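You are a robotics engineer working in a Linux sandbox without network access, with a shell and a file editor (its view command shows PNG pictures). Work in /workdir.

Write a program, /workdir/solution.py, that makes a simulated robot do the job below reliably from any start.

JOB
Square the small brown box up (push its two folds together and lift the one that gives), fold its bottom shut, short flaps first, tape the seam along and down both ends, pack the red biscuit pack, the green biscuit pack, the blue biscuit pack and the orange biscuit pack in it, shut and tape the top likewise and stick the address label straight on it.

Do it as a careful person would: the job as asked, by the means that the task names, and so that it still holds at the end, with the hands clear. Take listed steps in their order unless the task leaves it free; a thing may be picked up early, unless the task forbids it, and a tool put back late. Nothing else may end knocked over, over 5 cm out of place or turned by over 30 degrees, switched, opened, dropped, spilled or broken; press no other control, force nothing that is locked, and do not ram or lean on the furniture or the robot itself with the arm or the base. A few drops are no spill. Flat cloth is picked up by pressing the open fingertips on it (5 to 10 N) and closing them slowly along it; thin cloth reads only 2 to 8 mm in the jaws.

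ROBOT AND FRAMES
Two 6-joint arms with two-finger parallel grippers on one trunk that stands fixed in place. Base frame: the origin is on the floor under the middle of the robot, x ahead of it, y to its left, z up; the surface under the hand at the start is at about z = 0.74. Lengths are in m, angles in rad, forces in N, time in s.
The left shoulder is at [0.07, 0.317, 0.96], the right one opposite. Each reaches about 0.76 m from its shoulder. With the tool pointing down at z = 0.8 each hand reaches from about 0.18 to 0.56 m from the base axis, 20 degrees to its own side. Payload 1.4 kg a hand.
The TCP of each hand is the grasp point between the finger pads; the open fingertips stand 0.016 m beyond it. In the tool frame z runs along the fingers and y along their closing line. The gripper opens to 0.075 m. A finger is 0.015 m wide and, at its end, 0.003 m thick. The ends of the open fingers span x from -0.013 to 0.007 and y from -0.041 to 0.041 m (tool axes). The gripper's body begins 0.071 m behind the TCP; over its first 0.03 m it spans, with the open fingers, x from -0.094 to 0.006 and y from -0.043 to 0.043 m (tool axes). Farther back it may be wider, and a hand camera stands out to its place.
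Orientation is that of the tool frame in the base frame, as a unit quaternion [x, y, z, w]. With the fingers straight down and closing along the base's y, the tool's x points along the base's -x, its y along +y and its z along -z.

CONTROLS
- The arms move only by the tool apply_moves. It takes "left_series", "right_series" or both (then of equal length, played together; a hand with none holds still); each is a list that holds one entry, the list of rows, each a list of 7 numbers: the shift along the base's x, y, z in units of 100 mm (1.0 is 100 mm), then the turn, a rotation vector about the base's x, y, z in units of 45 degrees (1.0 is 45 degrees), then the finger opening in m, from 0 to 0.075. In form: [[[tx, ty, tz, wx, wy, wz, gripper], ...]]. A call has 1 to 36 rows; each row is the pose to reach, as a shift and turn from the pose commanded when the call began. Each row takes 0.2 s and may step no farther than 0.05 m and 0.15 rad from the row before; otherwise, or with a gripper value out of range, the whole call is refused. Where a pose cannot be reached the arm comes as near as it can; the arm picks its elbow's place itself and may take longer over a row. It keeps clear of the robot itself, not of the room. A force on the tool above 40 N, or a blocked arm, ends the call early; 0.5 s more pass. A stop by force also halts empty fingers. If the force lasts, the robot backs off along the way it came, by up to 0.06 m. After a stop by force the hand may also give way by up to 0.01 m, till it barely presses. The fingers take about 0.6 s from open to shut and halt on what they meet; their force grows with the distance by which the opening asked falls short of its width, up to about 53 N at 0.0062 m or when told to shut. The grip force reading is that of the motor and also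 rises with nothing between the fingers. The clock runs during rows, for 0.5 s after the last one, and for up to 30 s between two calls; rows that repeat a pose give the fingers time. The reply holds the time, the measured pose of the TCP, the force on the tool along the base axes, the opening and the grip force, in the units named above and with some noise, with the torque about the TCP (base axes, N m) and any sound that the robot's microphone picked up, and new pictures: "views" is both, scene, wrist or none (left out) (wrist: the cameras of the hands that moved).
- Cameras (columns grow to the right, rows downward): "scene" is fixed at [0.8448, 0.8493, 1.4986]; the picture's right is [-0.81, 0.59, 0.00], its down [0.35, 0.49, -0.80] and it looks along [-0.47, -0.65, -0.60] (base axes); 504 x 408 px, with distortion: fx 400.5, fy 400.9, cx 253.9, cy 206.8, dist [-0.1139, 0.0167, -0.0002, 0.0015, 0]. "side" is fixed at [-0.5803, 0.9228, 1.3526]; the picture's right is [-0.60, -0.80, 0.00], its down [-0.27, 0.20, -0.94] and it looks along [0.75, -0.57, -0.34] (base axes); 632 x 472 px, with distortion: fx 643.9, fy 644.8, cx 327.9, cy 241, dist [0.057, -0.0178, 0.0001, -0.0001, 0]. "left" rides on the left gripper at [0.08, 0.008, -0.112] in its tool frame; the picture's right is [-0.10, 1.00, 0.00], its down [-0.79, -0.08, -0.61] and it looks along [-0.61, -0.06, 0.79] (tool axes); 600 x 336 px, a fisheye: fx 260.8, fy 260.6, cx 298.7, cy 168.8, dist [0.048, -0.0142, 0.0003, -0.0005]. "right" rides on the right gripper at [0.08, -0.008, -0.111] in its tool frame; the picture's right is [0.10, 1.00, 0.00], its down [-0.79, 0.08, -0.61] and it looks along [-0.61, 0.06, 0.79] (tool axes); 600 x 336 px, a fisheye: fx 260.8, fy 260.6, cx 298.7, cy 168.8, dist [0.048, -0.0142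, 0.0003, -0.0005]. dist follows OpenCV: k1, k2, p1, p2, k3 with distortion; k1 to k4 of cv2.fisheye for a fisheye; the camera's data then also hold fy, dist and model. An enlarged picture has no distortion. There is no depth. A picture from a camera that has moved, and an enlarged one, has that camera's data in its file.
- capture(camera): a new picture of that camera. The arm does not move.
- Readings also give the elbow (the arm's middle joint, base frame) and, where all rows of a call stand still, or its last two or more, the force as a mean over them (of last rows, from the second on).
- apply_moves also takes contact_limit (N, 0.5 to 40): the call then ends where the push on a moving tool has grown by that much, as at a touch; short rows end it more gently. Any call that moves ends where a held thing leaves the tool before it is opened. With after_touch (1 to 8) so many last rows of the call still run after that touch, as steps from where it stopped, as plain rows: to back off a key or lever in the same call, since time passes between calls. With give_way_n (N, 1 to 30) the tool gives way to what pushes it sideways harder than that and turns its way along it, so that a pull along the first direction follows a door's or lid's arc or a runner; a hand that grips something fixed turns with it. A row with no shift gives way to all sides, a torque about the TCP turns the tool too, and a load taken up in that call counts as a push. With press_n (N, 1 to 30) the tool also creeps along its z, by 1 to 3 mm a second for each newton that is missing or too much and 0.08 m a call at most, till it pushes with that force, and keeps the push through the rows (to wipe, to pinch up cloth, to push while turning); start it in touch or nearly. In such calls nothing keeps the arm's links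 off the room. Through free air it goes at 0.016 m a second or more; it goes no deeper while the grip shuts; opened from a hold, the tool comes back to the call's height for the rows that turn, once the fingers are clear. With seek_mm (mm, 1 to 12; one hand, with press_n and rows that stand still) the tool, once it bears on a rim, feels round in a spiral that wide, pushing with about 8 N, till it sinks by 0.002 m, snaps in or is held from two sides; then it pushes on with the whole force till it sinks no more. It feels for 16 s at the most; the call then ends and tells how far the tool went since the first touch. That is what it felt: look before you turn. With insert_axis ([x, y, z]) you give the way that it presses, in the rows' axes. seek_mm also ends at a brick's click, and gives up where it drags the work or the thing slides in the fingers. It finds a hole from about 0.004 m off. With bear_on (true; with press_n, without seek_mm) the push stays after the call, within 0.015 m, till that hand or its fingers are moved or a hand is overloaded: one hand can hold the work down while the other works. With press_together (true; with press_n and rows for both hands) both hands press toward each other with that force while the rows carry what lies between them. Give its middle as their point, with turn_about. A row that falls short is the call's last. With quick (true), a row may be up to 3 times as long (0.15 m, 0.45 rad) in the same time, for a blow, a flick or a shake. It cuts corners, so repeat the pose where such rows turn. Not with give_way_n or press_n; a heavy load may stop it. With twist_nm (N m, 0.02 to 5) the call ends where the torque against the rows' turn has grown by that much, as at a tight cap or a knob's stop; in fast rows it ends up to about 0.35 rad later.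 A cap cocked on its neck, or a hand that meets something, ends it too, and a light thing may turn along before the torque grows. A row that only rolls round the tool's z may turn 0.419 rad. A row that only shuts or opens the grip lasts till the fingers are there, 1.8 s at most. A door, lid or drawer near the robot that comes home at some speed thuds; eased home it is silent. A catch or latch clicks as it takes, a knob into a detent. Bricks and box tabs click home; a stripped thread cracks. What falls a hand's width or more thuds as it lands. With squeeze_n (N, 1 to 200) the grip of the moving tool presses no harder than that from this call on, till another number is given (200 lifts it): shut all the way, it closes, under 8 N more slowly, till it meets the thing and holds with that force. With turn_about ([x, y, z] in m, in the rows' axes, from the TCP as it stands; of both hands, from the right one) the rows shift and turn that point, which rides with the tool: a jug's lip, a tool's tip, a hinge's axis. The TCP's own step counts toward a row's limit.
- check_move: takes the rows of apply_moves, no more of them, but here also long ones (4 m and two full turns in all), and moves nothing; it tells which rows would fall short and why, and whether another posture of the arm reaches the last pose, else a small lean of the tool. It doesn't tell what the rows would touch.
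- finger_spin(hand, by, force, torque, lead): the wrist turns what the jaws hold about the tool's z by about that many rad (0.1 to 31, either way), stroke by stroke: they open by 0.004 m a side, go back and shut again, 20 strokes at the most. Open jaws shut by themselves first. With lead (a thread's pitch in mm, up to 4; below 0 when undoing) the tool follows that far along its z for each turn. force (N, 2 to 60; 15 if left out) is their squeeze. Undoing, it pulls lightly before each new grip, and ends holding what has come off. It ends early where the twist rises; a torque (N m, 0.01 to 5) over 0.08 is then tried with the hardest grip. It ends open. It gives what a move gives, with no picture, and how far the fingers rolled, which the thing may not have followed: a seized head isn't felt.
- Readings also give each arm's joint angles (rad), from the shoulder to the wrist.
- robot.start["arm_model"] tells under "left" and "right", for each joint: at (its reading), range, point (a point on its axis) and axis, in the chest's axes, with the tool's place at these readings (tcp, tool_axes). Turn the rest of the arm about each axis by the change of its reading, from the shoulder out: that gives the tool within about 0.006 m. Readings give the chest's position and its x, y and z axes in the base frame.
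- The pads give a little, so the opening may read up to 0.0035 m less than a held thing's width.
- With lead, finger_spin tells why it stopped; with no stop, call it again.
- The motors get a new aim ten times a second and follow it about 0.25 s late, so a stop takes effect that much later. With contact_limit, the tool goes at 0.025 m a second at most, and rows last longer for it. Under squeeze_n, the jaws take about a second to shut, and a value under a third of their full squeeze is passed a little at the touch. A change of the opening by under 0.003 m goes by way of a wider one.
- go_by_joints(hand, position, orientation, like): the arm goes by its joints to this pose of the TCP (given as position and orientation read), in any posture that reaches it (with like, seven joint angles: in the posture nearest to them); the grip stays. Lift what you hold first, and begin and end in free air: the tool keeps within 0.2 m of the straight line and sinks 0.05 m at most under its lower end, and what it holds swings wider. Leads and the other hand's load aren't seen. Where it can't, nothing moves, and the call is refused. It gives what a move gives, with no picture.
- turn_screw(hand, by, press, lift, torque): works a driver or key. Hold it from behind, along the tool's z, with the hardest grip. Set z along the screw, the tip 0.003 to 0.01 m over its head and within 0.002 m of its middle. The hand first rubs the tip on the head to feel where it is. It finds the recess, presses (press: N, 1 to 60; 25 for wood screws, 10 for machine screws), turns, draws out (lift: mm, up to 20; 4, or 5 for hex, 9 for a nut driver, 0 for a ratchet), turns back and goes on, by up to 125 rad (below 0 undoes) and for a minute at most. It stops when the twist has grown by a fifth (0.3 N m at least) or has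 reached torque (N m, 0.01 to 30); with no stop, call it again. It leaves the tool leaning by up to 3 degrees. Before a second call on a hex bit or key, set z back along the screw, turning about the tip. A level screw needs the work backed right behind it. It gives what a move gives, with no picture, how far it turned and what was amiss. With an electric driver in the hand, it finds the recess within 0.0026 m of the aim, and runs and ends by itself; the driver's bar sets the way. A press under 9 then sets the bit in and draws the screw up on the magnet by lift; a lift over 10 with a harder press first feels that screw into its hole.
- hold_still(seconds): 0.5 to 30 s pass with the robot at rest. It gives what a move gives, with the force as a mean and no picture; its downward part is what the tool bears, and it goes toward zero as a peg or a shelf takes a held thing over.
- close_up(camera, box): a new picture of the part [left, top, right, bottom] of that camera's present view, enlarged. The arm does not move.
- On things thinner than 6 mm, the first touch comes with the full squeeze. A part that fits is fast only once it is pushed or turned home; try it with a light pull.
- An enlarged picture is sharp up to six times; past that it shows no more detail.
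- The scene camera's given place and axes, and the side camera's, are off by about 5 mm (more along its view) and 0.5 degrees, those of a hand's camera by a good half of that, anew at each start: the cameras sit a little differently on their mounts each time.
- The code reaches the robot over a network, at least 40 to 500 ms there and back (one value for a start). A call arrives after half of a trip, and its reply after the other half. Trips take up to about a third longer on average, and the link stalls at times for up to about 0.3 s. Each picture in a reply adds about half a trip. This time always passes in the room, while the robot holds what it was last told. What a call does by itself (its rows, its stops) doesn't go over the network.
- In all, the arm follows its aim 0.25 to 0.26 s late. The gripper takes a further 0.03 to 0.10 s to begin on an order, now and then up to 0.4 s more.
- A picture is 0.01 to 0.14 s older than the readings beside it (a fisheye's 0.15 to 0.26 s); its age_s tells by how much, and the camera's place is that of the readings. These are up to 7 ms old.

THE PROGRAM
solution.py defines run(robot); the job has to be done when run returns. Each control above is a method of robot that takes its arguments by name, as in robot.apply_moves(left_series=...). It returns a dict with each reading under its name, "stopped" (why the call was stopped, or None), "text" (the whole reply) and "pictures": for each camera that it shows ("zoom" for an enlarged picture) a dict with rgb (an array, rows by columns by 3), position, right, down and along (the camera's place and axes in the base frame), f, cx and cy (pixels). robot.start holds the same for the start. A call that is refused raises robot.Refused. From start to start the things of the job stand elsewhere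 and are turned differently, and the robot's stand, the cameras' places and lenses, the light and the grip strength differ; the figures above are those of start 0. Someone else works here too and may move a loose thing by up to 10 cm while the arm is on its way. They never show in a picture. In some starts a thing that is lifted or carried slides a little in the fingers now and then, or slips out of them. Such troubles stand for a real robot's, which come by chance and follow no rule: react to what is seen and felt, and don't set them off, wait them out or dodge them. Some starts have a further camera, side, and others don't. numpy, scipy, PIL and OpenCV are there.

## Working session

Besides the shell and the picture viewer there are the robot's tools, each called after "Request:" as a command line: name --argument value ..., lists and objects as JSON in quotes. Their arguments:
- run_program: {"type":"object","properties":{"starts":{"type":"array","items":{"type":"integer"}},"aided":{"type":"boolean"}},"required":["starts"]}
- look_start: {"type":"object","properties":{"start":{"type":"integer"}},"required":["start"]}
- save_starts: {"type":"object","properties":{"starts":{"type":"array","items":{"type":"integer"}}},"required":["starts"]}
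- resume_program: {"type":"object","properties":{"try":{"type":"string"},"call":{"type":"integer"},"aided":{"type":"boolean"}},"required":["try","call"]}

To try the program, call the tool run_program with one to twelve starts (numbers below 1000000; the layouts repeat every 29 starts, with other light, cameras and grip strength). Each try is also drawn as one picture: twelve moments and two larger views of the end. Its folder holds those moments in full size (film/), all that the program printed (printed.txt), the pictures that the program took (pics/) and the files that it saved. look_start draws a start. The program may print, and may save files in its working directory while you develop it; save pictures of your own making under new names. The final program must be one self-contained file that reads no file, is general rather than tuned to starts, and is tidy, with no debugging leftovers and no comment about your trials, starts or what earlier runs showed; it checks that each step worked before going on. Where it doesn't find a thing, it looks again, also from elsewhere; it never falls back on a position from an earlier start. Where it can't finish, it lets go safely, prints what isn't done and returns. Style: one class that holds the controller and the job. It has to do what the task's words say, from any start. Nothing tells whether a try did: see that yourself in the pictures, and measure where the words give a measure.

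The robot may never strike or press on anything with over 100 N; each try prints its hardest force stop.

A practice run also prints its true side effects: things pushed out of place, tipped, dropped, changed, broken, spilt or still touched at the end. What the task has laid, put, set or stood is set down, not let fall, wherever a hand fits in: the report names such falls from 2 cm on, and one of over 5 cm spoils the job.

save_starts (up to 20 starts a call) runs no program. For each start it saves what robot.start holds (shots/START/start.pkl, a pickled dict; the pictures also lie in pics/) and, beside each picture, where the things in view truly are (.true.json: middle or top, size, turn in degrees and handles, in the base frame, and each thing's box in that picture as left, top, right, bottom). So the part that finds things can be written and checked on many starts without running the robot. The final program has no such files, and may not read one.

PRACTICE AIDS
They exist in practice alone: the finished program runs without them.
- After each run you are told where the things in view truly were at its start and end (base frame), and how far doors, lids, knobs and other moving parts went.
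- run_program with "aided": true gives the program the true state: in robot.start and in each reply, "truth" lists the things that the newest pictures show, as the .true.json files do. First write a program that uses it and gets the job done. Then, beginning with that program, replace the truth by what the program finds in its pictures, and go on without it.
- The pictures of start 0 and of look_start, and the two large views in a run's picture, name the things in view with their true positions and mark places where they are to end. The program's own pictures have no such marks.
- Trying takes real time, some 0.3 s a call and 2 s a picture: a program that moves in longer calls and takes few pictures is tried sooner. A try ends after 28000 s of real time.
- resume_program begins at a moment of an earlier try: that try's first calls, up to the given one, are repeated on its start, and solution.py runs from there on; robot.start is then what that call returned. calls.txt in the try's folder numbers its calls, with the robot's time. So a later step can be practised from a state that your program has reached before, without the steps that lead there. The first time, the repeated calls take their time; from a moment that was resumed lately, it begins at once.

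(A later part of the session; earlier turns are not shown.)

View /workdir/pics/a.png

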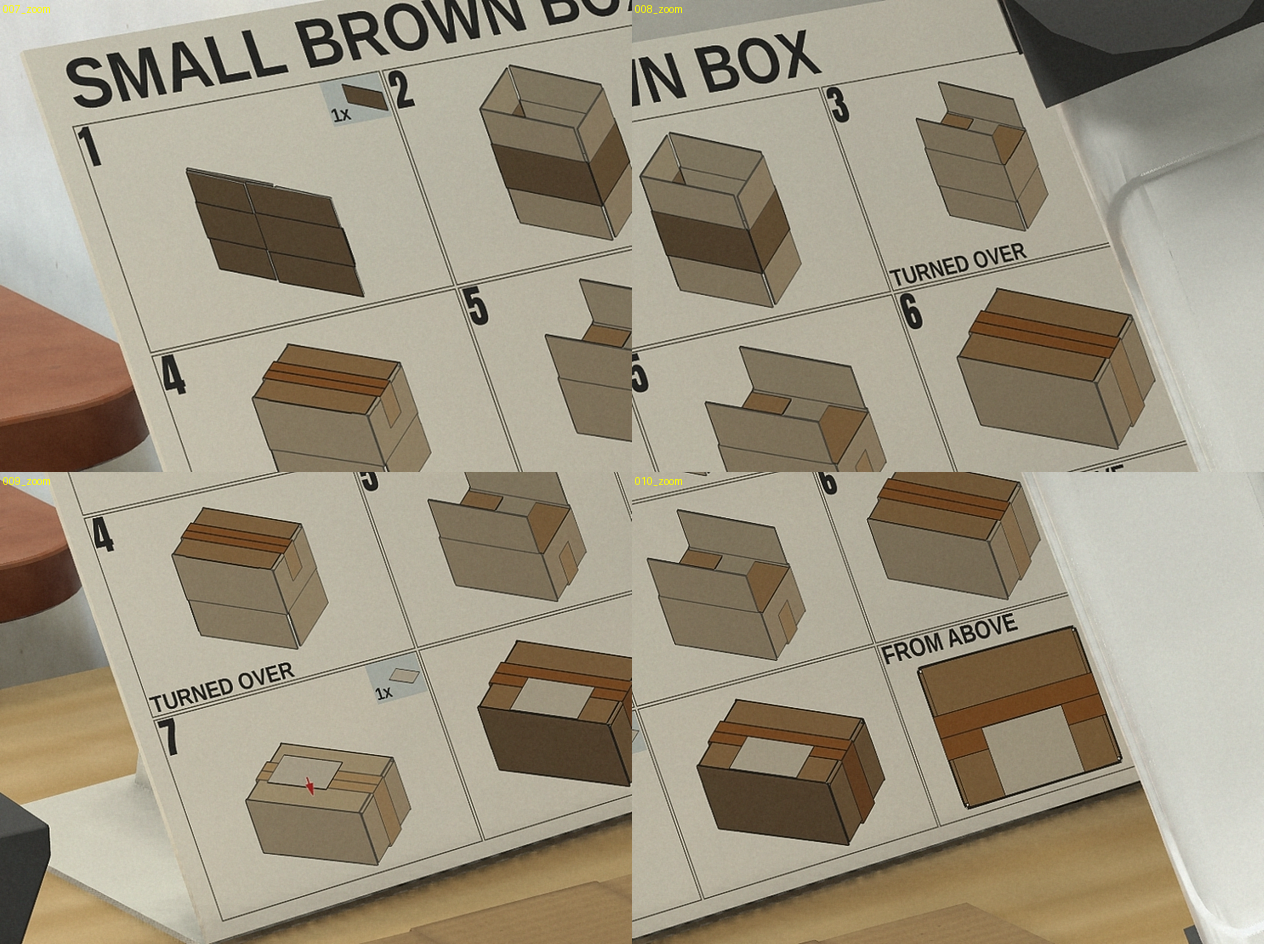

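View /workdir/pics/b.png

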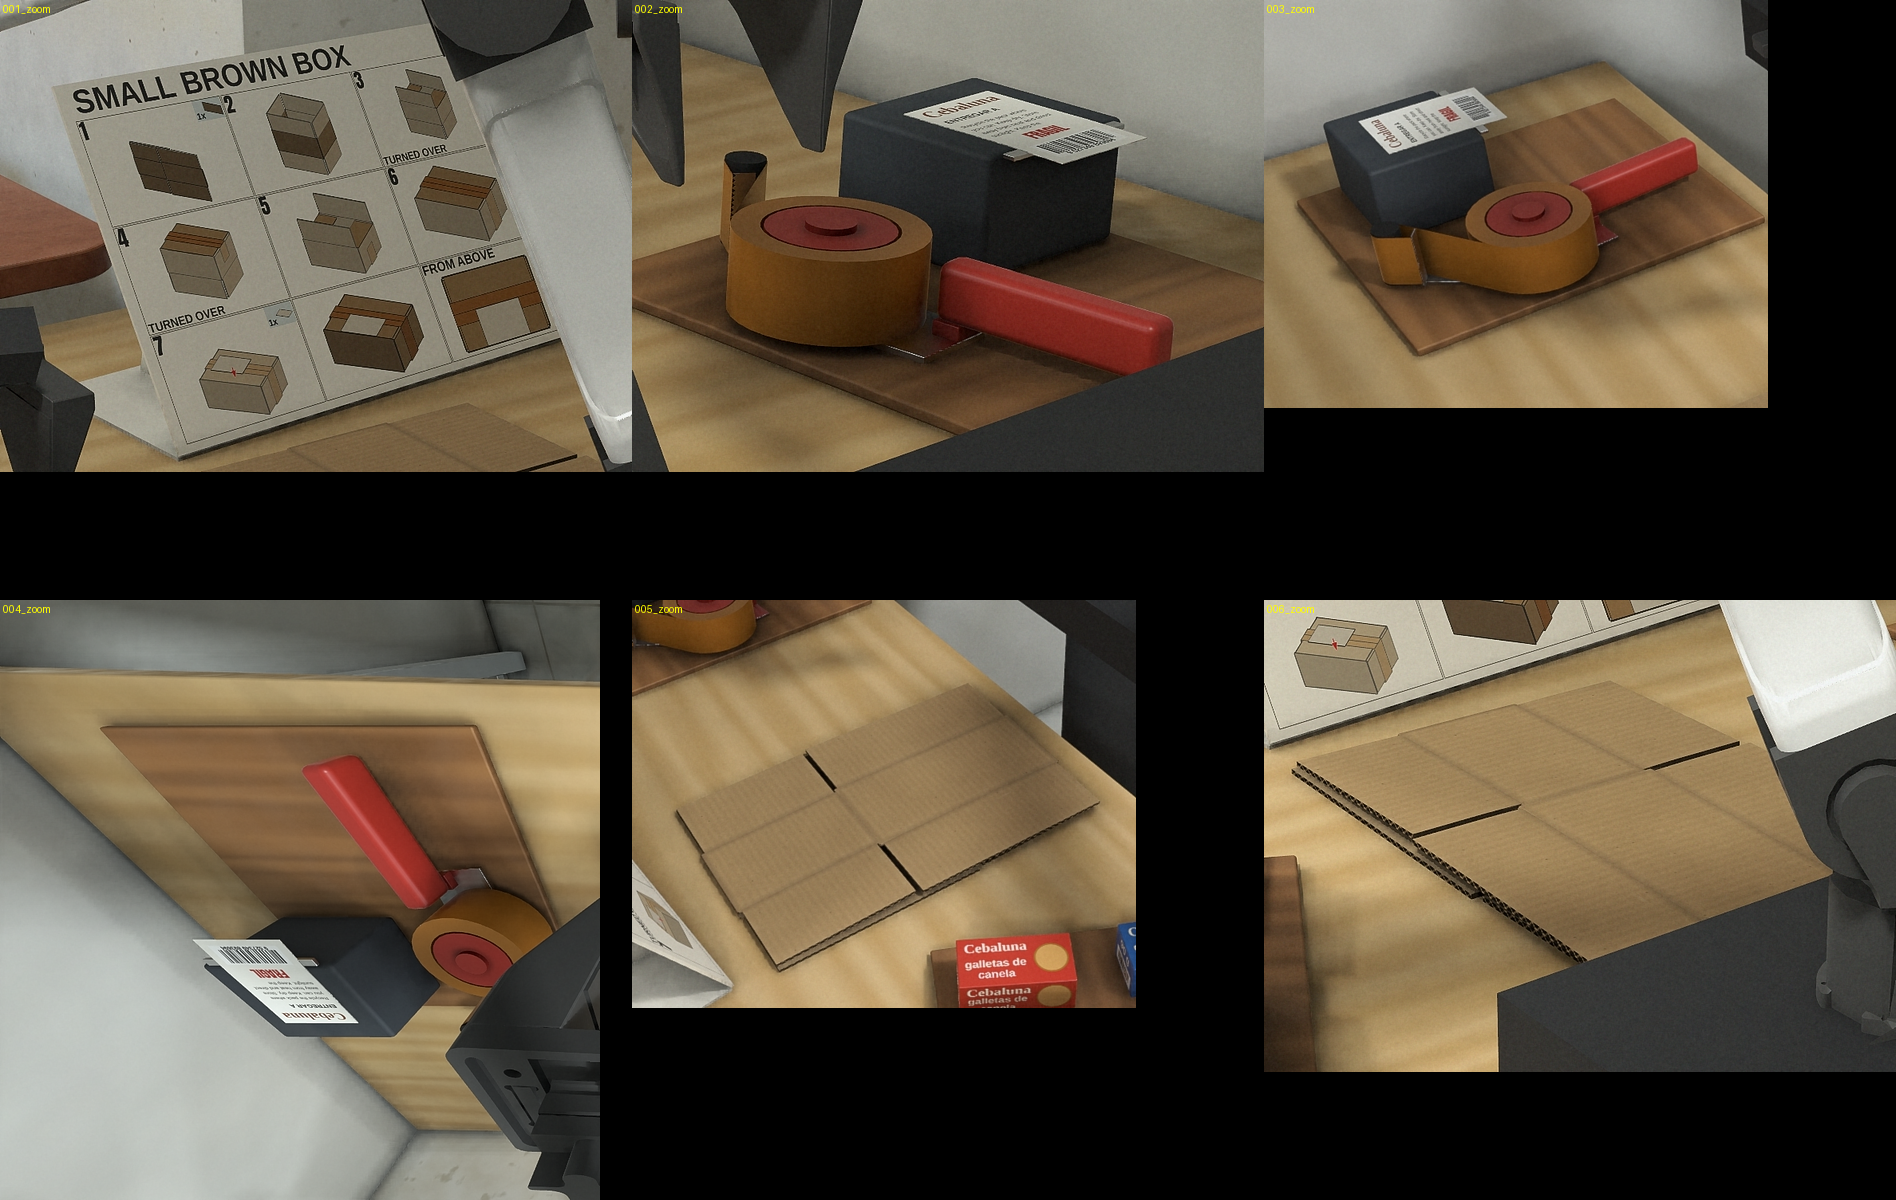

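```bash
cd /workdir; cat > tr.py <<'E'
import json,glob,pickle,numpy as np
def things(s):
    d={}
    for f in glob.glob(f'shots/{s}/pics/000_*.true.json'):
        for t in json.load(open(f))['things']: d[t['name']]=t
    return d
if __name__=='__main__':
  names=set()
  for s in range(12):
    d=things(s); names|=set(d)
    st=pickle.load(open(f'shots/{s}/start.pkl','rb'))
    print(s,list(st['pictures']),'scene',st['pictures']['scene']['position'],st['pictures']['scene']['f'],st['pictures']['scene']['rgb'].shape,'L',st['left_position'],'R',st['right_position'],st['chest position'])
    for n in ['small brown box inside','address label','pack board','red biscuit pack']:
        t=d.get(n,{}); print('    ',n,t.get('centre',t.get('top')),t.get('size'),t.get('yaw'))
    for n in ['right wall','back wall','left wall']:
        t=d.get('small brown box '+n,{}); print('    ',n,t.get('centre'),t.get('pivot'),t.get('axis'),t.get('now'))
  print(sorted(names))
E
python3 tr.py
```

```text
0 ['scene', 'right', 'left', 'side'] scene [0.8448 0.8493 1.4986] 400.5 (408, 504, 3) L [0.2005, 0.62, 0.9637] R [0.2692, 0.0321, 0.9647] [0.0001, 0.0, 0.96]
     small brown box inside [0.544, 0.182, 0.818] [0.208, 0.138] 178.0
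     address label [0.495, -0.437, 0.823] [0.076, 0.114, 0.0] -89.0
     pack board [0.456, 0.477, 0.744] [0.2, 0.28, 0.008] 63.0
     red biscuit pack [0.498, 0.402, 0.767] [0.098, 0.05, 0.038] 148.0
     right wall [0.358, 0.145, 0.744] [0.433, 0.143, 0.743] [0.03, 1.0, 0.0] 2.0
     back wall [0.393, 0.144, 0.751] [0.283, 0.147, 0.749] [0.03, 1.0, 0.0] 178.0
     left wall [0.578, 0.139, 0.748] [0.503, 0.141, 0.749] [0.03, 1.0, 0.0] 2.0
1 ['scene', 'right', 'left', 'side'] scene [0.9571 1.0112 1.6873] 493.3 (408, 504, 3) L [0.1951, 0.5173, 0.9609] R [0.2703, -0.0225, 0.964] [0.0001, -0.0, 0.9598]
     small brown box inside [0.402, 0.055, 0.818] [0.208, 0.138] -90.0
     address label [0.5, -0.485, 0.823] [0.076, 0.114, 0.0] -90.0
     pack board None None None
     red biscuit pack [0.437, 0.325, 0.767] [0.098, 0.05, 0.038] 93.0
     right wall None None None None
     back wall [0.445, -0.095, 0.751] [0.445, -0.205, 0.749] [-1.0, 0.0, 0.0] 178.0
     left wall [0.444, 0.09, 0.748] [0.444, 0.015, 0.749] [-1.0, 0.0, 0.0] 2.0
2 ['scene', 'right', 'left', 'side'] scene [0.0922 0.8845 1.9163] 449.2 (408, 504, 3) L [0.1819, 0.5248, 0.9627] R [0.2695, 0.0224, 0.9649] [-0.0001, 0.0, 0.9598]
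     small brown box inside [0.461, 0.14, 0.818] [0.208, 0.138] -77.0
     address label [0.549, -0.392, 0.823] [0.076, 0.114, 0.0] -98.0
     pack board None None None
     red biscuit pack [0.532, 0.388, 0.767] [0.098, 0.05, 0.038] 74.0
     right wall None None None None
     back wall [0.537, 0.004, 0.751] [0.563, -0.103, 0.749] [-0.97, -0.23, 0.0] 178.0
     left wall [0.494, 0.184, 0.748] [0.512, 0.111, 0.749] [-0.97, -0.23, 0.0] 2.0
3 ['scene', 'right', 'left', 'side'] scene [0.225  0.8511 1.5535] 317.2 (408, 504, 3) L [0.1572, 0.5377, 1.0309] R [0.2659, 0.0506, 0.9648] [-0.0, 0.0001, 0.9599]
     small brown box inside [0.376, 0.136, 0.818] [0.208, 0.138] -91.0
     address label [0.5, -0.435, 0.823] [0.076, 0.114, 0.0] -90.0
     pack board [0.408, 0.483, 0.744] [0.2, 0.28, 0.008] 21.0
     red biscuit pack [0.389, 0.399, 0.767] [0.098, 0.05, 0.038] 106.0
     right wall None None None None
     back wall [0.417, -0.014, 0.751] [0.416, -0.124, 0.749] [-1.0, 0.01, 0.0] 178.0
     left wall [0.419, 0.171, 0.748] [0.418, 0.096, 0.749] [-1.0, 0.01, 0.0] 2.0
4 ['scene', 'right', 'left', 'side'] scene [0.2619 0.9356 1.4679] 379.8 (408, 504, 3) L [0.291, 0.3414, 1.0235] R [0.2703, 0.0033, 0.9649] [0.0001, 0.0, 0.9599]
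     small brown box inside [0.424, 0.208, 0.818] [0.208, 0.138] -98.0
     address label [0.534, -0.34, 0.823] [0.076, 0.114, 0.0] -91.0
     pack board [0.472, 0.449, 0.744] [0.2, 0.28, 0.008] -89.0
     red biscuit pack [0.399, 0.496, 0.767] [0.098, 0.05, 0.038] -3.0
     right wall None None None None
     back wall [0.444, 0.054, 0.751] [0.428, -0.055, 0.749] [-0.99, 0.14, 0.0] 178.0
     left wall [0.47, 0.237, 0.748] [0.46, 0.162, 0.749] [-0.99, 0.14, 0.0] 2.0
5 ['scene', 'right', 'left', 'side'] scene [0.7806 0.5489 1.6659] 346.3 (408, 504, 3) L [0.2781, 0.281, 1.0209] R [0.2684, -0.0446, 0.9638] [0.0001, 0.0002, 0.96]
     small brown box inside [0.442, 0.071, 0.818] [0.208, 0.138] -90.0
     address label [0.55, -0.439, 0.823] [0.076, 0.114, 0.0] -93.0
     pack board [0.508, 0.4, 0.744] [0.2, 0.28, 0.008] 108.0
     red biscuit pack [0.591, 0.376, 0.767] [0.098, 0.05, 0.038] -167.0
     right wall None None None None
     back wall [0.485, -0.079, 0.751] [0.486, -0.189, 0.749] [-1.0, -0.01, 0.0] 178.0
     left wall [0.484, 0.106, 0.748] [0.485, 0.031, 0.749] [-1.0, -0.01, 0.0] 2.0
6 ['scene', 'right', 'left', 'side'] scene [0.236  0.8597 1.5783] 330.7 (408, 504, 3) L [0.1871, 0.6275, 0.9631] R [0.2676, 0.0401, 0.9647] [-0.0, -0.0001, 0.9599]
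     small brown box inside [0.467, 0.164, 0.818] [0.208, 0.138] -73.0
     address label [0.535, -0.385, 0.823] [0.076, 0.114, 0.0] -88.0
     pack board [0.525, 0.523, 0.744] [0.2, 0.28, 0.008] -152.0
     red biscuit pack [0.533, 0.61, 0.767] [0.098, 0.05, 0.038] -66.0
     right wall None None None None
     back wall [0.551, 0.033, 0.751] [0.584, -0.073, 0.749] [-0.96, -0.29, 0.0] 178.0
     left wall [0.497, 0.209, 0.748] [0.519, 0.138, 0.749] [-0.96, -0.29, 0.0] 2.0
7 ['scene', 'right', 'left', 'side'] scene [0.2512 0.7125 1.6968] 318.3 (408, 504, 3) L [0.1664, 0.5427, 0.9829] R [0.2702, -0.0025, 0.9647] [-0.0003, -0.0001, 0.96]
     small brown box inside [0.454, 0.157, 0.818] [0.208, 0.138] -119.0
     address label [0.496, -0.378, 0.823] [0.076, 0.114, 0.0] -88.0
     pack board None None None
     red biscuit pack [0.379, 0.447, 0.767] [0.098, 0.05, 0.038] 50.0
     right wall None None None None
     back wall [0.418, 0.006, 0.751] [0.364, -0.09, 0.749] [-0.87, 0.49, 0.0] 178.0
     left wall [0.508, 0.167, 0.748] [0.472, 0.102, 0.749] [-0.87, 0.49, 0.0] 2.0
8 ['scene', 'right', 'left', 'side'] scene [-0.0241  0.763   2.0474] 411.3 (408, 504, 3) L [0.1705, 0.5302, 0.9844] R [0.3122, -0.3624, 0.9618] [0.0001, 0.0001, 0.9601]
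     small brown box inside [0.484, 0.088, 0.818] [0.208, 0.138] -96.0
     address label [0.523, -0.432, 0.823] [0.076, 0.114, 0.0] -89.0
     pack board [0.44, 0.493, 0.744] [0.2, 0.28, 0.008] -147.0
     red biscuit pack [0.442, 0.579, 0.767] [0.098, 0.05, 0.038] -62.0
     right wall [0.506, -0.101, 0.744] [0.514, -0.026, 0.743] [-0.99, 0.11, 0.0] 2.0
     back wall [0.51, -0.065, 0.751] [0.498, -0.175, 0.749] [-0.99, 0.11, 0.0] 178.0
     left wall None None None None
9 ['scene', 'right', 'left', 'side'] scene [0.3084 0.5872 1.7665] 302.6 (408, 504, 3) L [0.2007, 0.5144, 0.9615] R [0.3014, -0.3909, 0.9609] [0.0001, -0.0002, 0.9601]
     small brown box inside [0.453, 0.078, 0.818] [0.208, 0.138] -118.0
     address label [0.551, -0.531, 0.823] [0.076, 0.114, 0.0] -88.0
     pack board [0.475, 0.4, 0.744] [0.2, 0.28, 0.008] -11.0
     red biscuit pack [0.414, 0.339, 0.767] [0.098, 0.05, 0.038] 74.0
     right wall [0.402, -0.105, 0.744] [0.438, -0.039, 0.743] [-0.88, 0.48, 0.0] 2.0
     back wall [0.419, -0.074, 0.751] [0.366, -0.171, 0.749] [-0.88, 0.48, 0.0] 178.0
     left wall None None None None
10 ['scene', 'right', 'left', 'side'] scene [0.9309 0.2178 1.7376] 352.5 (408, 504, 3) L [0.3236, 0.4026, 0.9639] R [0.27, -0.0054, 0.9643] [-0.0, 0.0001, 0.96]
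     small brown box inside [0.385, 0.115, 0.818] [0.208, 0.138] -80.0
     address label [0.503, -0.435, 0.823] [0.076, 0.114, 0.0] -90.0
     pack board [0.443, 0.418, 0.744] [0.2, 0.28, 0.008] -16.0
     red biscuit pack [0.376, 0.363, 0.767] [0.098, 0.05, 0.038] 69.0
     right wall None None None None
     back wall [0.453, -0.025, 0.751] [0.473, -0.133, 0.749] [-0.98, -0.18, 0.0] 178.0
     left wall [0.42, 0.157, 0.748] [0.434, 0.083, 0.749] [-0.98, -0.18, 0.0] 2.0
11 ['scene', 'right', 'left', 'side'] scene [1.0364 0.3728 1.6914] 347.2 (408, 504, 3) L [0.2057, 0.5225, 0.9599] R [0.2699, -0.0396, 0.9656] [0.0001, 0.0002, 0.96]
     small brown box inside [0.422, -0.007, 0.818] [0.208, 0.138] -14.0
     address label [0.575, -0.533, 0.823] [0.076, 0.114, 0.0] -86.0
     pack board [0.443, 0.408, 0.744] [0.2, 0.28, 0.008] 169.0
     red biscuit pack [0.504, 0.47, 0.767] [0.098, 0.05, 0.038] -106.0
     right wall None None None None
     back wall [0.578, -0.003, 0.751] [0.684, -0.03, 0.749] [-0.24, -0.97, 0.0] 178.0
     left wall [0.398, 0.042, 0.748] [0.471, 0.024, 0.749] [-0.24, -0.97, 0.0] 2.0
['address label', 'blue biscuit pack', 'green biscuit pack', 'label feeder', 'orange biscuit pack', 'pack board', 'red biscuit pack', 'red tape gun', 'small brown box', 'small brown box back bottom flap', 'small brown box back top flap', 'small brown box back wall', 'small brown box front bottom flap', 'small brown box front top flap', 'small brown box inside', 'small brown box left bottom flap', 'small brown box left top flap', 'small brown box left wall', 'small brown box right bottom flap', 'small brown box right top flap', 'small brown box right wall', 'tape board']
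```

```bash
cd /workdir; python3 - <<'E'
from tr import *
for s in range(12):
    d=things(s)
    print(s)
    for n in ['red tape gun','label feeder','tape board','small brown box']:
        if n in d: print('   ',d[n])
E
```

```text
0
1
    {'name': 'small brown box', 'centre': [0.444, 0.055, 0.742], 'size': [0.22, 0.096, 0.004], 'yaw': -90.0, 'tilt': 0, 'foot_top_z': [0.74, 0.743], 'box': [81, 186, 153, 222]}
2
    {'name': 'red tape gun', 'centre': [0.524, -0.225, 0.777], 'size': [0.307, 0.125, 0.058], 'yaw': -3.0, 'tilt': 0, 'foot_top_z': [0.748, 0.806], 'handles': [[0.43, -0.238, 0.777]], 'box': [12, 186, 79, 266]}
    {'name': 'small brown box', 'centre': [0.502, 0.149, 0.742], 'size': [0.22, 0.096, 0.004], 'yaw': -77.0, 'tilt': 0, 'foot_top_z': [0.74, 0.743]}
3
    {'name': 'small brown box', 'centre': [0.419, 0.136, 0.742], 'size': [0.22, 0.096, 0.004], 'yaw': -91.0, 'tilt': 0, 'foot_top_z': [0.74, 0.743]}
4
    {'name': 'red tape gun', 'centre': [0.492, -0.177, 0.777], 'size': [0.307, 0.125, 0.058], 'yaw': 4.0, 'tilt': 0, 'foot_top_z': [0.748, 0.806], 'handles': [[0.399, -0.2, 0.777]], 'box': [39, 120, 120, 236]}
    {'name': 'small brown box', 'centre': [0.465, 0.202, 0.742], 'size': [0.22, 0.096, 0.004], 'yaw': -98.0, 'tilt': 0, 'foot_top_z': [0.74, 0.743]}
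5
    {'name': 'small brown box', 'centre': [0.484, 0.071, 0.742], 'size': [0.22, 0.096, 0.004], 'yaw': -90.0, 'tilt': 0, 'foot_top_z': [0.74, 0.743]}
6
    {'name': 'red tape gun', 'centre': [0.482, -0.224, 0.777], 'size': [0.307, 0.125, 0.058], 'yaw': 7.0, 'tilt': 0, 'foot_top_z': [0.748, 0.806], 'handles': [[0.392, -0.253, 0.777]], 'box': [8, 183, 73, 262]}
    {'name': 'small brown box', 'centre': [0.507, 0.176, 0.742], 'size': [0.22, 0.096, 0.004], 'yaw': -73.0, 'tilt': 0, 'foot_top_z': [0.74, 0.743], 'box': [112, 199, 167, 222]}
7
    {'name': 'red tape gun', 'centre': [0.445, -0.217, 0.777], 'size': [0.307, 0.125, 0.058], 'yaw': 7.0, 'tilt': 0, 'foot_top_z': [0.748, 0.806], 'handles': [[0.354, -0.246, 0.777]], 'box': [6, 173, 75, 260]}
    {'name': 'small brown box', 'centre': [0.491, 0.137, 0.742], 'size': [0.22, 0.096, 0.004], 'yaw': -119.0, 'tilt': 0, 'foot_top_z': [0.74, 0.743]}
8
    {'name': 'red tape gun', 'centre': [0.475, -0.271, 0.777], 'size': [0.307, 0.125, 0.058], 'yaw': 6.0, 'tilt': 0, 'foot_top_z': [0.748, 0.806], 'handles': [[0.384, -0.297, 0.777]], 'box': [16, 182, 82, 265]}
    {'name': 'label feeder', 'centre': [0.549, -0.432, 0.785], 'size': [0.12, 0.118, 0.075], 'yaw': -89.0, 'tilt': 0, 'foot_top_z': [0.748, 0.823], 'box': [19, 216, 63, 261]}
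    {'name': 'tape board', 'centre': [0.477, -0.353, 0.744], 'size': [0.3, 0.34, 0.008], 'yaw': -89.0, 'tilt': 0, 'foot_top_z': [0.74, 0.748], 'box': [3, 171, 100, 256]}
    {'name': 'small brown box', 'centre': [0.526, 0.084, 0.742], 'size': [0.22, 0.096, 0.004], 'yaw': -96.0, 'tilt': 0, 'foot_top_z': [0.74, 0.743]}
9
    {'name': 'red tape gun', 'centre': [0.498, -0.371, 0.777], 'size': [0.307, 0.125, 0.058], 'yaw': 7.0, 'tilt': 0, 'foot_top_z': [0.748, 0.806], 'handles': [[0.408, -0.4, 0.777]], 'box': [-8, 185, 46, 256]}
    {'name': 'label feeder', 'centre': [0.577, -0.53, 0.785], 'size': [0.12, 0.118, 0.075], 'yaw': -88.0, 'tilt': 0, 'foot_top_z': [0.748, 0.823], 'box': [-6, 211, 29, 255]}
    {'name': 'tape board', 'centre': [0.503, -0.453, 0.744], 'size': [0.3, 0.34, 0.008], 'yaw': -88.0, 'tilt': 0, 'foot_top_z': [0.74, 0.748], 'box': [-8, 166, 62, 247]}
    {'name': 'small brown box', 'centre': [0.49, 0.058, 0.742], 'size': [0.22, 0.096, 0.004], 'yaw': -118.0, 'tilt': 0, 'foot_top_z': [0.74, 0.743]}
10
    {'name': 'small brown box', 'centre': [0.427, 0.123, 0.742], 'size': [0.22, 0.096, 0.004], 'yaw': -80.0, 'tilt': 0, 'foot_top_z': [0.74, 0.743], 'box': [176, 110, 214, 165]}
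11
    {'name': 'small brown box', 'centre': [0.432, 0.034, 0.742], 'size': [0.22, 0.096, 0.004], 'yaw': -14.0, 'tilt': 0, 'foot_top_z': [0.74, 0.743], 'box': [62, 153, 116, 217]}
```

View /workdir/shots/8/pics/000_right.png

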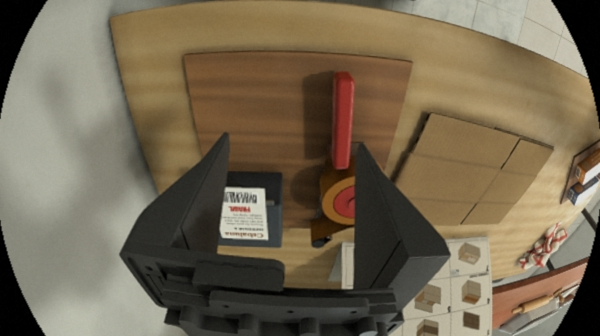

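```bash
cd /workdir
cat > kin.py <<'E'
import numpy as np
from scipy.spatial.transform import Rotation as Rot
def rv(v): return Rot.from_rotvec(np.asarray(v,float)).as_matrix()
def rx(a): return rv([a,0,0])
def ry(a): return rv([0,a,0])
def rz(a): return rv([0,0,a])
def logR(R): return Rot.from_matrix(R).as_rotvec()
D=np.pi/180
DOWN=np.diag([-1.,1,-1])
def fk_model(m,q,chest=(0,0,0.96)):
    p=np.array(m['tcp']);R=np.array(m['tool_axes']).T
    for j in range(6,-1,-1):
        ax=np.array(m['axis'][j]);
        if np.linalg.norm(ax)<.5: continue
        T=rv(ax/np.linalg.norm(ax)*(q[j]-m['at'][j]));o=np.array(m['point'][j])
        p=o+T@(p-o);R=T@R
    return p+chest,R
if __name__=='__main__':
    import pickle
    np.set_printoptions(precision=4,suppress=True)
    for s in (0,1,3,8):
      st=pickle.load(open(f'shots/{s}/start.pkl','rb'))
      for h in ('left','right'):
        m=st['arm_model'][h]
        print(s,h)
        for q in ([0,0,0,np.pi/2,0,np.pi/2,0],[0,0,0,np.pi/2,np.pi/2,np.pi/2,0],[0,0,0,np.pi/2,0,np.pi/2+.5,0],[0,0,0,np.pi/2,0,np.pi/2,0.5]):
            p,R=fk_model(m,q);print(p,R[:,0],R[:,2])
E
python3 kin.py
```

```text
0 left
[0.5654 0.3001 1.24  ] [-0.      0.0002 -1.    ] [ 1.  0. -0.]
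[0.281  0.3001 1.0437] [-1.      0.0001  0.    ] [-0.     -0.0001 -1.    ]
[0.545  0.3798 1.24  ] [-0.0001  0.0001 -1.    ] [ 0.8775  0.4794 -0.    ]
[0.5654 0.279  1.2453] [-0.     -0.4793 -0.8776] [ 1.  0. -0.]
0 right
[ 0.5653 -0.3     1.24  ] [-0.0002 -0.0001 -1.    ] [ 1.     -0.     -0.0002]
[ 0.2809 -0.3     1.0437] [-1.     -0.0001  0.0002] [-0.0002 -0.     -1.    ]
[ 0.5449 -0.3797  1.24  ] [-0.0002 -0.0001 -1.    ] [ 0.8776 -0.4794 -0.0002]
[ 0.5653 -0.2789  1.2454] [-0.0001  0.4793 -0.8776] [ 1.     -0.     -0.0002]
1 left
[0.5653 0.3    1.2401] [ 0.0001 -0.0001 -1.    ] [1. 0. 0.]
[0.2811 0.3    1.0437] [-1.     -0.0001 -0.0001] [ 0.      0.0001 -1.    ]
[0.5449 0.3797 1.2401] [ 0.0001 -0.     -1.    ] [0.8776 0.4795 0.    ]
[0.5653 0.279  1.2454] [ 0.0001 -0.4795 -0.8775] [1. 0. 0.]
1 right
[ 0.5653 -0.3     1.24  ] [ 0. -0. -1.] [1.     0.     0.0001]
[ 0.2811 -0.3     1.0437] [-1. -0. -0.] [ 0.0001  0.     -1.    ]
[ 0.545  -0.3797  1.24  ] [ 0. -0. -1.] [ 0.8776 -0.4794  0.0001]
[ 0.5653 -0.2789  1.2454] [ 0.      0.4794 -0.8776] [1.     0.     0.0001]
3 left
[0.5652 0.2999 1.24  ] [ 0.      0.     -1.0001] [ 1.  0. -0.]
[0.281  0.2999 1.0437] [-1.0001  0.     -0.    ] [-0. -0. -1.]
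[0.5449 0.3797 1.24  ] [-0.      0.0001 -1.0001] [ 0.8776  0.4795 -0.    ]
[0.5652 0.2788 1.2454] [ 0.     -0.4794 -0.8776] [ 1.  0. -0.]
3 right
[ 0.5653 -0.3     1.24  ] [ 0. -0. -1.] [ 1.      0.0001 -0.    ]
[ 0.281  -0.3     1.0437] [-1. -0. -0.] [-0.      0.0001 -1.    ]
[ 0.5449 -0.3797  1.24  ] [-0. -0. -1.] [ 0.8776 -0.4794 -0.    ]
[ 0.5653 -0.2789  1.2453] [-0.      0.4794 -0.8776] [ 1.      0.0001 -0.    ]
8 left
[0.5653 0.3001 1.24  ] [ 0.0001  0.0001 -1.    ] [1.     0.0001 0.0001]
[0.281  0.3001 1.0437] [-1.      0.     -0.0001] [ 0.0001  0.0001 -1.    ]
[0.5449 0.3798 1.24  ] [ 0.      0.0001 -1.    ] [0.8775 0.4795 0.0001]
[0.5653 0.279  1.2454] [ 0.0001 -0.4794 -0.8776] [1.     0.0001 0.0001]
8 right
[ 0.5654 -0.2999  1.24  ] [ 0.0001 -0.0001 -1.    ] [1.     0.0001 0.0001]
[ 0.281  -0.3     1.0437] [-1.     -0.0001 -0.0001] [ 0.0001  0.     -1.    ]
[ 0.545  -0.3797  1.24  ] [ 0.0001 -0.0001 -1.    ] [ 0.8776 -0.4793  0.0001]
[ 0.5654 -0.2788  1.2454] [ 0.0001  0.4794 -0.8776] [1.     0.0001 0.0001]
```

```bash
cd /workdir; cat >> kin.py <<'E'

LO=np.array([-2.58309,-1.53589,0.03491,-1.53589,0.03491,-2.05949]);HI=np.array([3.01942,2.05949,3.05433,1.53589,3.10669,2.05949])
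SIDE={'left':1,'right':-1}
def ik(hand,p,R):
    """joints (6) and margin (rad, negative: out of range/reach)"""
    s=SIDE[hand]
    w=np.asarray(p)-0.044*R[:,0]-0.1664*R[:,2]-[0.06,0.3*s,0.96]
    h=np.arctan2(w[1],w[0]); L=rz(-h)@R
    z=L[:,2]; yaw=np.arcsin(np.clip(z[1],-1,1)); pitch=np.arctan2(-z[2],z[0])
    B=(ry(pitch)@rz(yaw)).T@L
    roll=np.arctan2(B[1,0],-B[2,0])
    r=np.hypot(w[0],w[1])-0.02-0.0739*np.cos(pitch); u=w[2]+0.0739*np.sin(pitch)
    a,b=0.264,0.25224; d=np.hypot(r,u)
    c=(d*d-a*a-b*b)/(2*a*b)
    e=np.arccos(np.clip(c,-1,1))
    q2=np.arctan2(r,u)-np.arctan2(b*np.sin(e),a+b*np.cos(e)); q4=e+0.24017
    q=np.array([-s*h,q2,q4,pitch+np.pi/2-q2-q4,np.pi/2+s*yaw,-s*roll])
    m=min((q-LO).min(),(HI-q).min(),(a+b-d)*10)
    return q,m
def fk(hand,q,full=False):
    s=SIDE[hand]; H=rz(-s*q[0]); o=np.array([0.06,0.3*s,0.96])
    j2=o+H@[0.02,0,0]; el=j2+H@ry(q[1])@[0,0,0.264]; j5=el+H@ry(q[1]+q[2])@[-0.06,0,0.245]
    P=H@ry(q[1]+q[2]+q[3]-np.pi/2); j6=j5+P@[0.0739,0,0]
    R=P@rz(s*(q[4]-np.pi/2))@rx(-s*q[5])@np.array([[0,0,1.],[0,1,0],[-1,0,0]])
    p=j6+0.1664*R[:,2]+0.044*R[:,0]
    return (p,R,j2,el,j5,j6) if full else (p,R)
E
python3 - <<'E'
from kin import *
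import pickle
np.set_printoptions(precision=4,suppress=True)
st=pickle.load(open('shots/0/start.pkl','rb'))
rng=np.random.default_rng(0)
for h in ('left','right'):
  for i in range(4):
    q=LO+(HI-LO)*rng.uniform(.3,.7,6)
    p,R=fk_model(st['arm_model'][h],np.insert(q,2,0))
    p2,R2=fk(h,q)
    print(p-p2,logR(R@R2.T),ik(h,p,R)[0]-q)
E
cat > lib.py <<'E'
import numpy as np, json, time
from kin import *
np.set_printoptions(precision=4,suppress=True,linewidth=200)
HANDS=('left','right')
def tool(z,x):
    z=np.asarray(z,float);z=z/np.linalg.norm(z);x=np.asarray(x,float);x=x-z*(x@z);x/=np.linalg.norm(x)
    return np.column_stack([x,np.cross(z,x),z])
def aim(yaw=0,tilt=0,roll=0):
    """fingers down, tilted forward by tilt (deg), heading yaw, rolled about own z"""
    return rz(yaw*D)@ry(-tilt*D)@DOWN@rz(roll*D)
class Bot:
    def __init__(s,robot):
        s.r=robot;s.last=robot.start;s.cmd={};s.grip={}
        for h in HANDS:
            s.cmd[h]=s.pose(h);s.grip[h]=min(0.075,s.last[h+'_width'])
    def pose(s,h):
        return np.array(s.last[h+'_position']),Rot.from_quat(s.last[h+'_orientation']).as_matrix()
    def show(s,tag='',hands=HANDS):
        L=s.last
        for h in hands:
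            p,R=s.pose(h);c,C=s.cmd[h]
            print(f"[{L['time']:.1f}] {tag} {h[0].upper()} p={p} dp={np.round((p-c)*1000,1)} dr={np.round(logR(R@C.T)/D,1)} F={L[h+'_contact_force']} w={L[h+'_width']} g={L[h+'_finger_force']}",L['stopped'] or '')
    def truth(s):
        t=s.last.get('truth') or []
        if isinstance(t,dict): t=t.get('things',t)
        return {x['name']:x for x in t}
    def move(s,left=None,right=None,step=0.03,rstep=0.12,hold=0,**kw):
        """each: list of (p,R,grip) waypoints, None entries keep; both lists in step"""
        W={h:(w if isinstance(w,list) else [w]) for h,w in (('left',left),('right',right)) if w is not None}
        n=max(len(w) for w in W.values())
        rows={h:[] for h in W};cur={h:(*s.cmd[h],s.grip[h]) for h in W}
        for i in range(n):
            nxt={};k=1
            for h,w in W.items():
                t=tuple(w[min(i,len(w)-1)])+(None,None)
                nxt[h]=tuple(cur[h][j] if t[j] is None else (np.asarray(t[j],float) if j<2 else t[j]) for j in range(3))
                k=max(k,int(np.ceil(np.linalg.norm(nxt[h][0]-cur[h][0])/step-1e-6)),int(np.ceil(np.linalg.norm(logR(nxt[h][1]@cur[h][1].T))/rstep-1e-6)))
            for h in W:
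                a,b=cur[h],nxt[h];w=logR(b[1]@a[1].T)
                for j in range(1,k+1):
                    f=j/k;rows[h].append((a[0]+f*(b[0]-a[0]),rv(f*w)@a[1],a[2]+f*(b[2]-a[2])))
                cur[h]=b
        for h in W:
            rows[h]+= [rows[h][-1]]*hold
            m=min(ik(h,r[0],r[1])[1] for r in rows[h])
            if m<0.02: print('  !! margin',h,round(m,3),[ik(h,r[0],r[1])[0] for r in rows[h] if ik(h,r[0],r[1])[1]==m][0])
        N=len(next(iter(rows.values())));views=kw.pop('views',None)
        i=0
        while i<N:
            j=min(N,i+36)
            for h in W:
                for k in range(i,j):
                    if np.linalg.norm(logR(rows[h][k][1]@s.cmd[h][1].T))>2.9: j=k;break
            a=dict(kw)
            if views and j==N:a['views']=views
            for h in W:
                c,C=s.cmd[h]
                a[h+'_series']=[[[*map(float,(p-c)*10),*map(float,logR(R@C.T)/(np.pi/4)),float(np.clip(g,0,0.075))] for p,R,g in rows[h][i:j]]]
            s.last=s.r.apply_moves(**a)
            for h in W:
                s.cmd[h]=rows[h][j-1][:2];s.grip[h]=rows[h][j-1][2]
            if s.last['stopped']:
                for h in W:s.cmd[h]=s.pose(h)
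                return False
            i=j
        return True
    def go(s,h,p=None,R=None,g=None,**kw):
        return s.move(**{h:(p,R,g)},**kw)
    def cap(s,c):
        r=s.r.capture(camera=c);s.last=r if 'left_position' in r else s.last;s.pic=r;return r['pictures'][c]
    def zoom(s,c,box):
        r=s.r.close_up(camera=c,box=[int(b) for b in box]);s.pic=r;return r['pictures']['zoom']
    def look(s,c,P,rad):
        cam=s.r.start['pictures'][c] if c in('scene','side') else s.handcam(c)
        u=project(cam,np.array([P]))[0];k=cam['f']*rad/np.linalg.norm(np.array(P)-cam['position'])
        H,W=cam['rgb'].shape[:2]
        return s.zoom(c,[max(0,u[0]-k*1.25),max(0,u[1]-k),min(W,u[0]+k*1.25),min(H,u[1]+k)])
    def handcam(s,h):
        if not hasattr(s,'mount'):
            s.mount={}
            for k in HANDS:
                st=s.r.start
                if k not in st.get('pictures',{}): continue
                c=st['pictures'][k];p=np.array(st[k+'_position']);R=Rot.from_quat(st[k+'_orientation']).as_matrix()
                s.mount[k]=(c,R.T@(c['position']-p),{a:R.T@c[a] for a in('right','down','along')})
        c,o,ax=s.mount[h];p,R=s.pose(h)
        return dict(c,position=p+R@o,**{a:R@v for a,v in ax.items()})
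def project(c,P):
    X=(np.asarray(P,float)-c['position'])@np.array([c['right'],c['down'],c['along']]).T
    m=c.get('model');fy=c.get('fy',c['f'])
    if m=='fisheye':
        r=np.hypot(X[...,0],X[...,1])+1e-12;t=np.arctan2(r,X[...,2]);k=c['dist']
        d=t*(1+k[0]*t**2+k[1]*t**4+k[2]*t**6+k[3]*t**8)/r;x,y=X[...,0]*d,X[...,1]*d
    else:
        x,y=X[...,0]/X[...,2],X[...,1]/X[...,2]
        if m=='radial':
            k=c['dist'];r2=x*x+y*y;d=1+k[0]*r2+k[1]*r2**2+k[4]*r2**3
            x,y=x*d+2*k[2]*x*y+k[3]*(r2+2*x*x),y*d+k[2]*(r2+2*y*y)+2*k[3]*x*y
    return np.stack([c['f']*x+c['cx'],fy*y+c['cy']],-1)
E
cat > solution.py <<'E'
import sys,os
sys.path.insert(0,'/workdir')
print(os.getcwd(), os.path.exists('/workdir/lib.py'), os.listdir('.'))
from lib import *
def run(robot):
    b=Bot(robot)
    print(robot.start.keys(), type(robot.start.get('truth')))
    b.go('right',[0.30,-0.28,0.93],aim(0,0),views='wrist');b.show('a')
    print(b.last['text'])
    b.zoom('right',[200,60,400,260]); print(b.pic['text'])
    b.go('right',[0.48,-0.2,0.86],aim(0,15),views='wrist');b.show('b')
    b.go('right',[0.58,-0.24,0.86],aim(0,15),views='wrist');b.show('c')
    b.zoom('right',[220,60,380,220])
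    b.go('right',[0.62,-0.27,0.86],aim(0,25),views='wrist');b.show('d')
    b.zoom('right',[220,40,380,200])
    print(b.pic['truth'])
E
```

```text
[ 0.0001 -0.0001  0.0001] [0.0001 0.     0.0002] [-0.      0.0008 -0.0012  0.0004 -0.0001 -0.0002]
[ 0.0001 -0.     -0.0001] [ 0.      0.0001 -0.0001] [-0.      0.0004 -0.0003 -0.     -0.0001 -0.0001]
[ 0.0001 -0.0001  0.    ] [ 0.0001 -0.0001  0.0001] [-0.0001  0.0005 -0.0003 -0.0002 -0.0001 -0.0001]
[0.0001 0.0001 0.    ] [0.0001 0.0001 0.0002] [-0.0002  0.0007 -0.001   0.0004 -0.0001 -0.0001]
[-0.0001  0.      0.    ] [-0.0001  0.0002  0.0001] [ 0.0001 -0.0001 -0.0001  0.0004  0.0001  0.    ]
[ 0.     -0.     -0.0001] [-0.0002  0.0001  0.    ] [-0.0001 -0.0001  0.0001  0.0002 -0.0001 -0.0001]
[-0. -0. -0.] [-0.0001  0.0002  0.0001] [-0.      0.     -0.0001  0.0003 -0.     -0.0001]
[ 0.     -0.0001 -0.0001] [-0.0001  0.0001  0.0001] [-0.0002  0.     -0.      0.0002 -0.0002 -0.0002]
```

Request:
run_program --starts '[8]' --aided true

```text
start 8: the program ran to its end; ended at 8 s after 7 calls; force stops 0; side effects: none; picture: runs/003_start8/film.png
truly, at the start (base frame, m): small brown box middle [0.526, 0.084, 0.742], turned -96.0 degrees; red biscuit pack middle [0.442, 0.579, 0.767], turned -62.0 degrees; small brown box inside top [0.484, 0.088, 0.818], turned -96.0 degrees; green biscuit pack middle [0.361, 0.528, 0.767], turned -59.0 degrees; blue biscuit pack middle [0.519, 0.458, 0.767], turned -56.0 degrees; orange biscuit pack middle [0.439, 0.406, 0.767], turned -53.0 degrees; address label middle [0.523, -0.432, 0.823], turned -89.0 degrees; tape board middle [0.477, -0.353, 0.744], turned -89.0 degrees; red tape gun middle [0.475, -0.271, 0.777], turned 6.0 degrees; label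 feeder middle [0.549, -0.432, 0.785], turned -89.0 degrees; pack board middle [0.44, 0.493, 0.744], turned -147.0 degrees; small brown box right bottom flap middle [0.424, -0.092, 0.744], turned to -0.0 degrees (shut 90.0, open 0.0); small brown box back bottom flap middle [0.424, -0.056, 0.751], turned to 0.0 degrees (shut 90.0, open 0.0); small brown box right wall middle [0.506, -0.101, 0.744], turned to 2.0 degrees (shut 90.0, open 0.0); small brown box back wall middle [0.51, -0.065, 0.751], turned to 178.0 degrees (shut 90.0, open 0.0)
truly, at the end (base frame, m): small brown box middle [0.526, 0.084, 0.742], turned -96.0 degrees; red biscuit pack middle [0.442, 0.579, 0.767], turned -62.0 degrees; small brown box inside top [0.484, 0.088, 0.818], turned -96.0 degrees; green biscuit pack middle [0.361, 0.528, 0.767], turned -59.0 degrees; blue biscuit pack middle [0.519, 0.458, 0.767], turned -56.0 degrees; orange biscuit pack middle [0.439, 0.406, 0.767], turned -53.0 degrees; address label middle [0.523, -0.432, 0.823], turned -89.0 degrees; red tape gun middle [0.475, -0.271, 0.777], turned 6.0 degrees; label feeder middle [0.549, -0.432, 0.785], turned -89.0 degrees; tape board middle [0.477, -0.353, 0.744], turned -89.0 degrees; small brown box right top flap middle [0.588, -0.109, 0.744], turned to -0.0 degrees (shut 90.0, open 0.0); small brown box back top flap middle [0.596, -0.075, 0.751], turned to 0.0 degrees (shut 90.0, open 0.0); small brown box right wall middle [0.506, -0.101, 0.744], turned to 2.0 degrees (shut 90.0, open 0.0); small brown box back wall middle [0.51, -0.065, 0.751], turned to 178.0 degrees (shut 90.0, open 0.0); small brown box right bottom flap middle [0.424, -0.092, 0.744], turned to -0.0 degrees (shut 90.0, open 0.0); box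 leaflet middle [0.802, -0.034, 0.873], turned -91.0 degrees
truly, parts that move: small brown box right bottom flap turns from 90 (shut) to 0 (open) degrees: -0 at the start, -0 to -0 on the way, -0 at the end; small brown box back bottom flap turns from 90 (shut) to 0 (open) degrees: 0 at the start, 0 to 0 on the way, 0 at the end; small brown box right wall turns from 90 (shut) to 0 (open) degrees: 2 at the start, 2 to 2 on the way, 2 at the end; small brown box back wall turns from 90 (shut) to 0 (open) degrees: 178 at the start, 178 to 178 on the way, 178 at the end; small brown box back top flap turns from 90 (shut) to 0 (open) degrees: 0 at the start, 0 to 0 on the way, 0 at the end; small brown box front bottom flap turns from 90 (shut) to 0 (open) degrees: 0 at the start, 0 to 0 on the way, 0 at the end; small brown box right top flap turns from 90 (shut) to 0 (open) degrees: -0 at the start, -0 to -0 on the way, -0 at the end
[0.442, 0.579, 0.767], 'size': [0.098, 0.05, 0.038], 'yaw': -62.0, 'tilt': 0, 'foot_top_z': [0.748, 0.786]}, {'name': 'small brown box inside', 'top': [0.484, 0.088, 0.818], 'size': [0.208, 0.138], 'yaw': -96.0}, {'name': 'green biscuit pack', 'centre': [0.361, 0.528, 0.767], 'size': [0.098, 0.05, 0.038], 'yaw': -59.0, 'tilt': 0, 'foot_top_z': [0.748, 0.786]}, {'name': 'blue biscuit pack', 'centre': [0.519, 0.458, 0.767], 'size': [0.098, 0.05, 0.038], 'yaw': -56.0, 'tilt': 0, 'foot_top_z': [0.748, 0.786]}, {'name': 'orange biscuit pack', 'centre': [0.439, 0.406, 0.767], 'size': [0.098, 0.05, 0.038], 'yaw': -53.0, 'tilt': 0, 'foot_top_z': [0.748, 0.786]}, {'name': 'address label', 'centre': [0.523, -0.432, 0.823], 'size': [0.076, 0.114, 0.0], 'yaw': -89.0, 'tilt': 0, 'foot_top_z': [0.822, 0.824]}, {'name': 'red tape gun', 'centre': [0.475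, -0.271, 0.777], 'size': [0.307, 0.125, 0.058], 'yaw': 6.0, 'tilt': 0, 'foot_top_z': [0.748, 0.806], 'handles': [[0.384, -0.297, 0.777]]}, {'name': 'label feeder', 'centre': [0.549, -0.432, 0.785], 'size': [0.12, 0.118, 0.075], 'yaw': -89.0, 'tilt': 0, 'foot_top_z': [0.748, 0.823]}, {'name': 'tape board', 'centre': [0.477, -0.353, 0.744], 'size': [0.3, 0.34, 0.008], 'yaw': -89.0, 'tilt': 0, 'foot_top_z': [0.74, 0.748]}, {'name': 'small brown box right top flap', 'centre': [0.588, -0.109, 0.744], 'handles': [[0.618, -0.112, 0.744]], 'moves': 'turns', 'axis': [-0.11, -0.99, 0.03], 'pivot': [0.55, -0.105, 0.744], 'now': -0.0, 'shut_open': [90.0, 0.0]}, {'name': 'small brown box back top flap', 'centre': [0.596, -0.075, 0.751], 'handles': [[0.625, -0.078, 0.751]], 'moves': 'turns', 'axis': [0.11, 0.99, 0.0], 'pivot': [0.558, -0.071, 0.751], 'now': 0.0, 'shut_open': [90.0, 0.0]}, {'name': 'small brown box right wall', 'centre': [0.506, -0.101, 0.744], 'moves': 'turns', 'axis': [-0.99, 0.11, 0.0], 'pivot': [0.514, -0.026, 0.743], 'now': 2.0, 'shut_open': [90.0, 0.0]}, {'name': 'small brown box back wall', 'centre': [0.51, -0.065, 0.751], 'moves': 'turns', 'axis': [-0.99, 0.11, 0.0], 'pivot': [0.498, -0.175, 0.749], 'now': 178.0, 'shut_open': [90.0, 0.0]}, {'name': 'small brown box right bottom flap', 'centre': [0.424, -0.092, 0.744], 'handles': [[0.397, -0.064, 0.744]], 'moves': 'turns', 'axis': [0.11, 0.99, -0.03], 'pivot': [0.462, -0.096, 0.744], 'now': -0.0, 'shut_open': [90.0, 0.0]}, {'name': 'box leaflet', 'centre': [0.802, -0.034, 0.873], 'size': [0.42, 0.193, 0.265], 'yaw': -91.0, 'tilt': 0, 'foot_top_z': [0.74, 1.005]}]
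```

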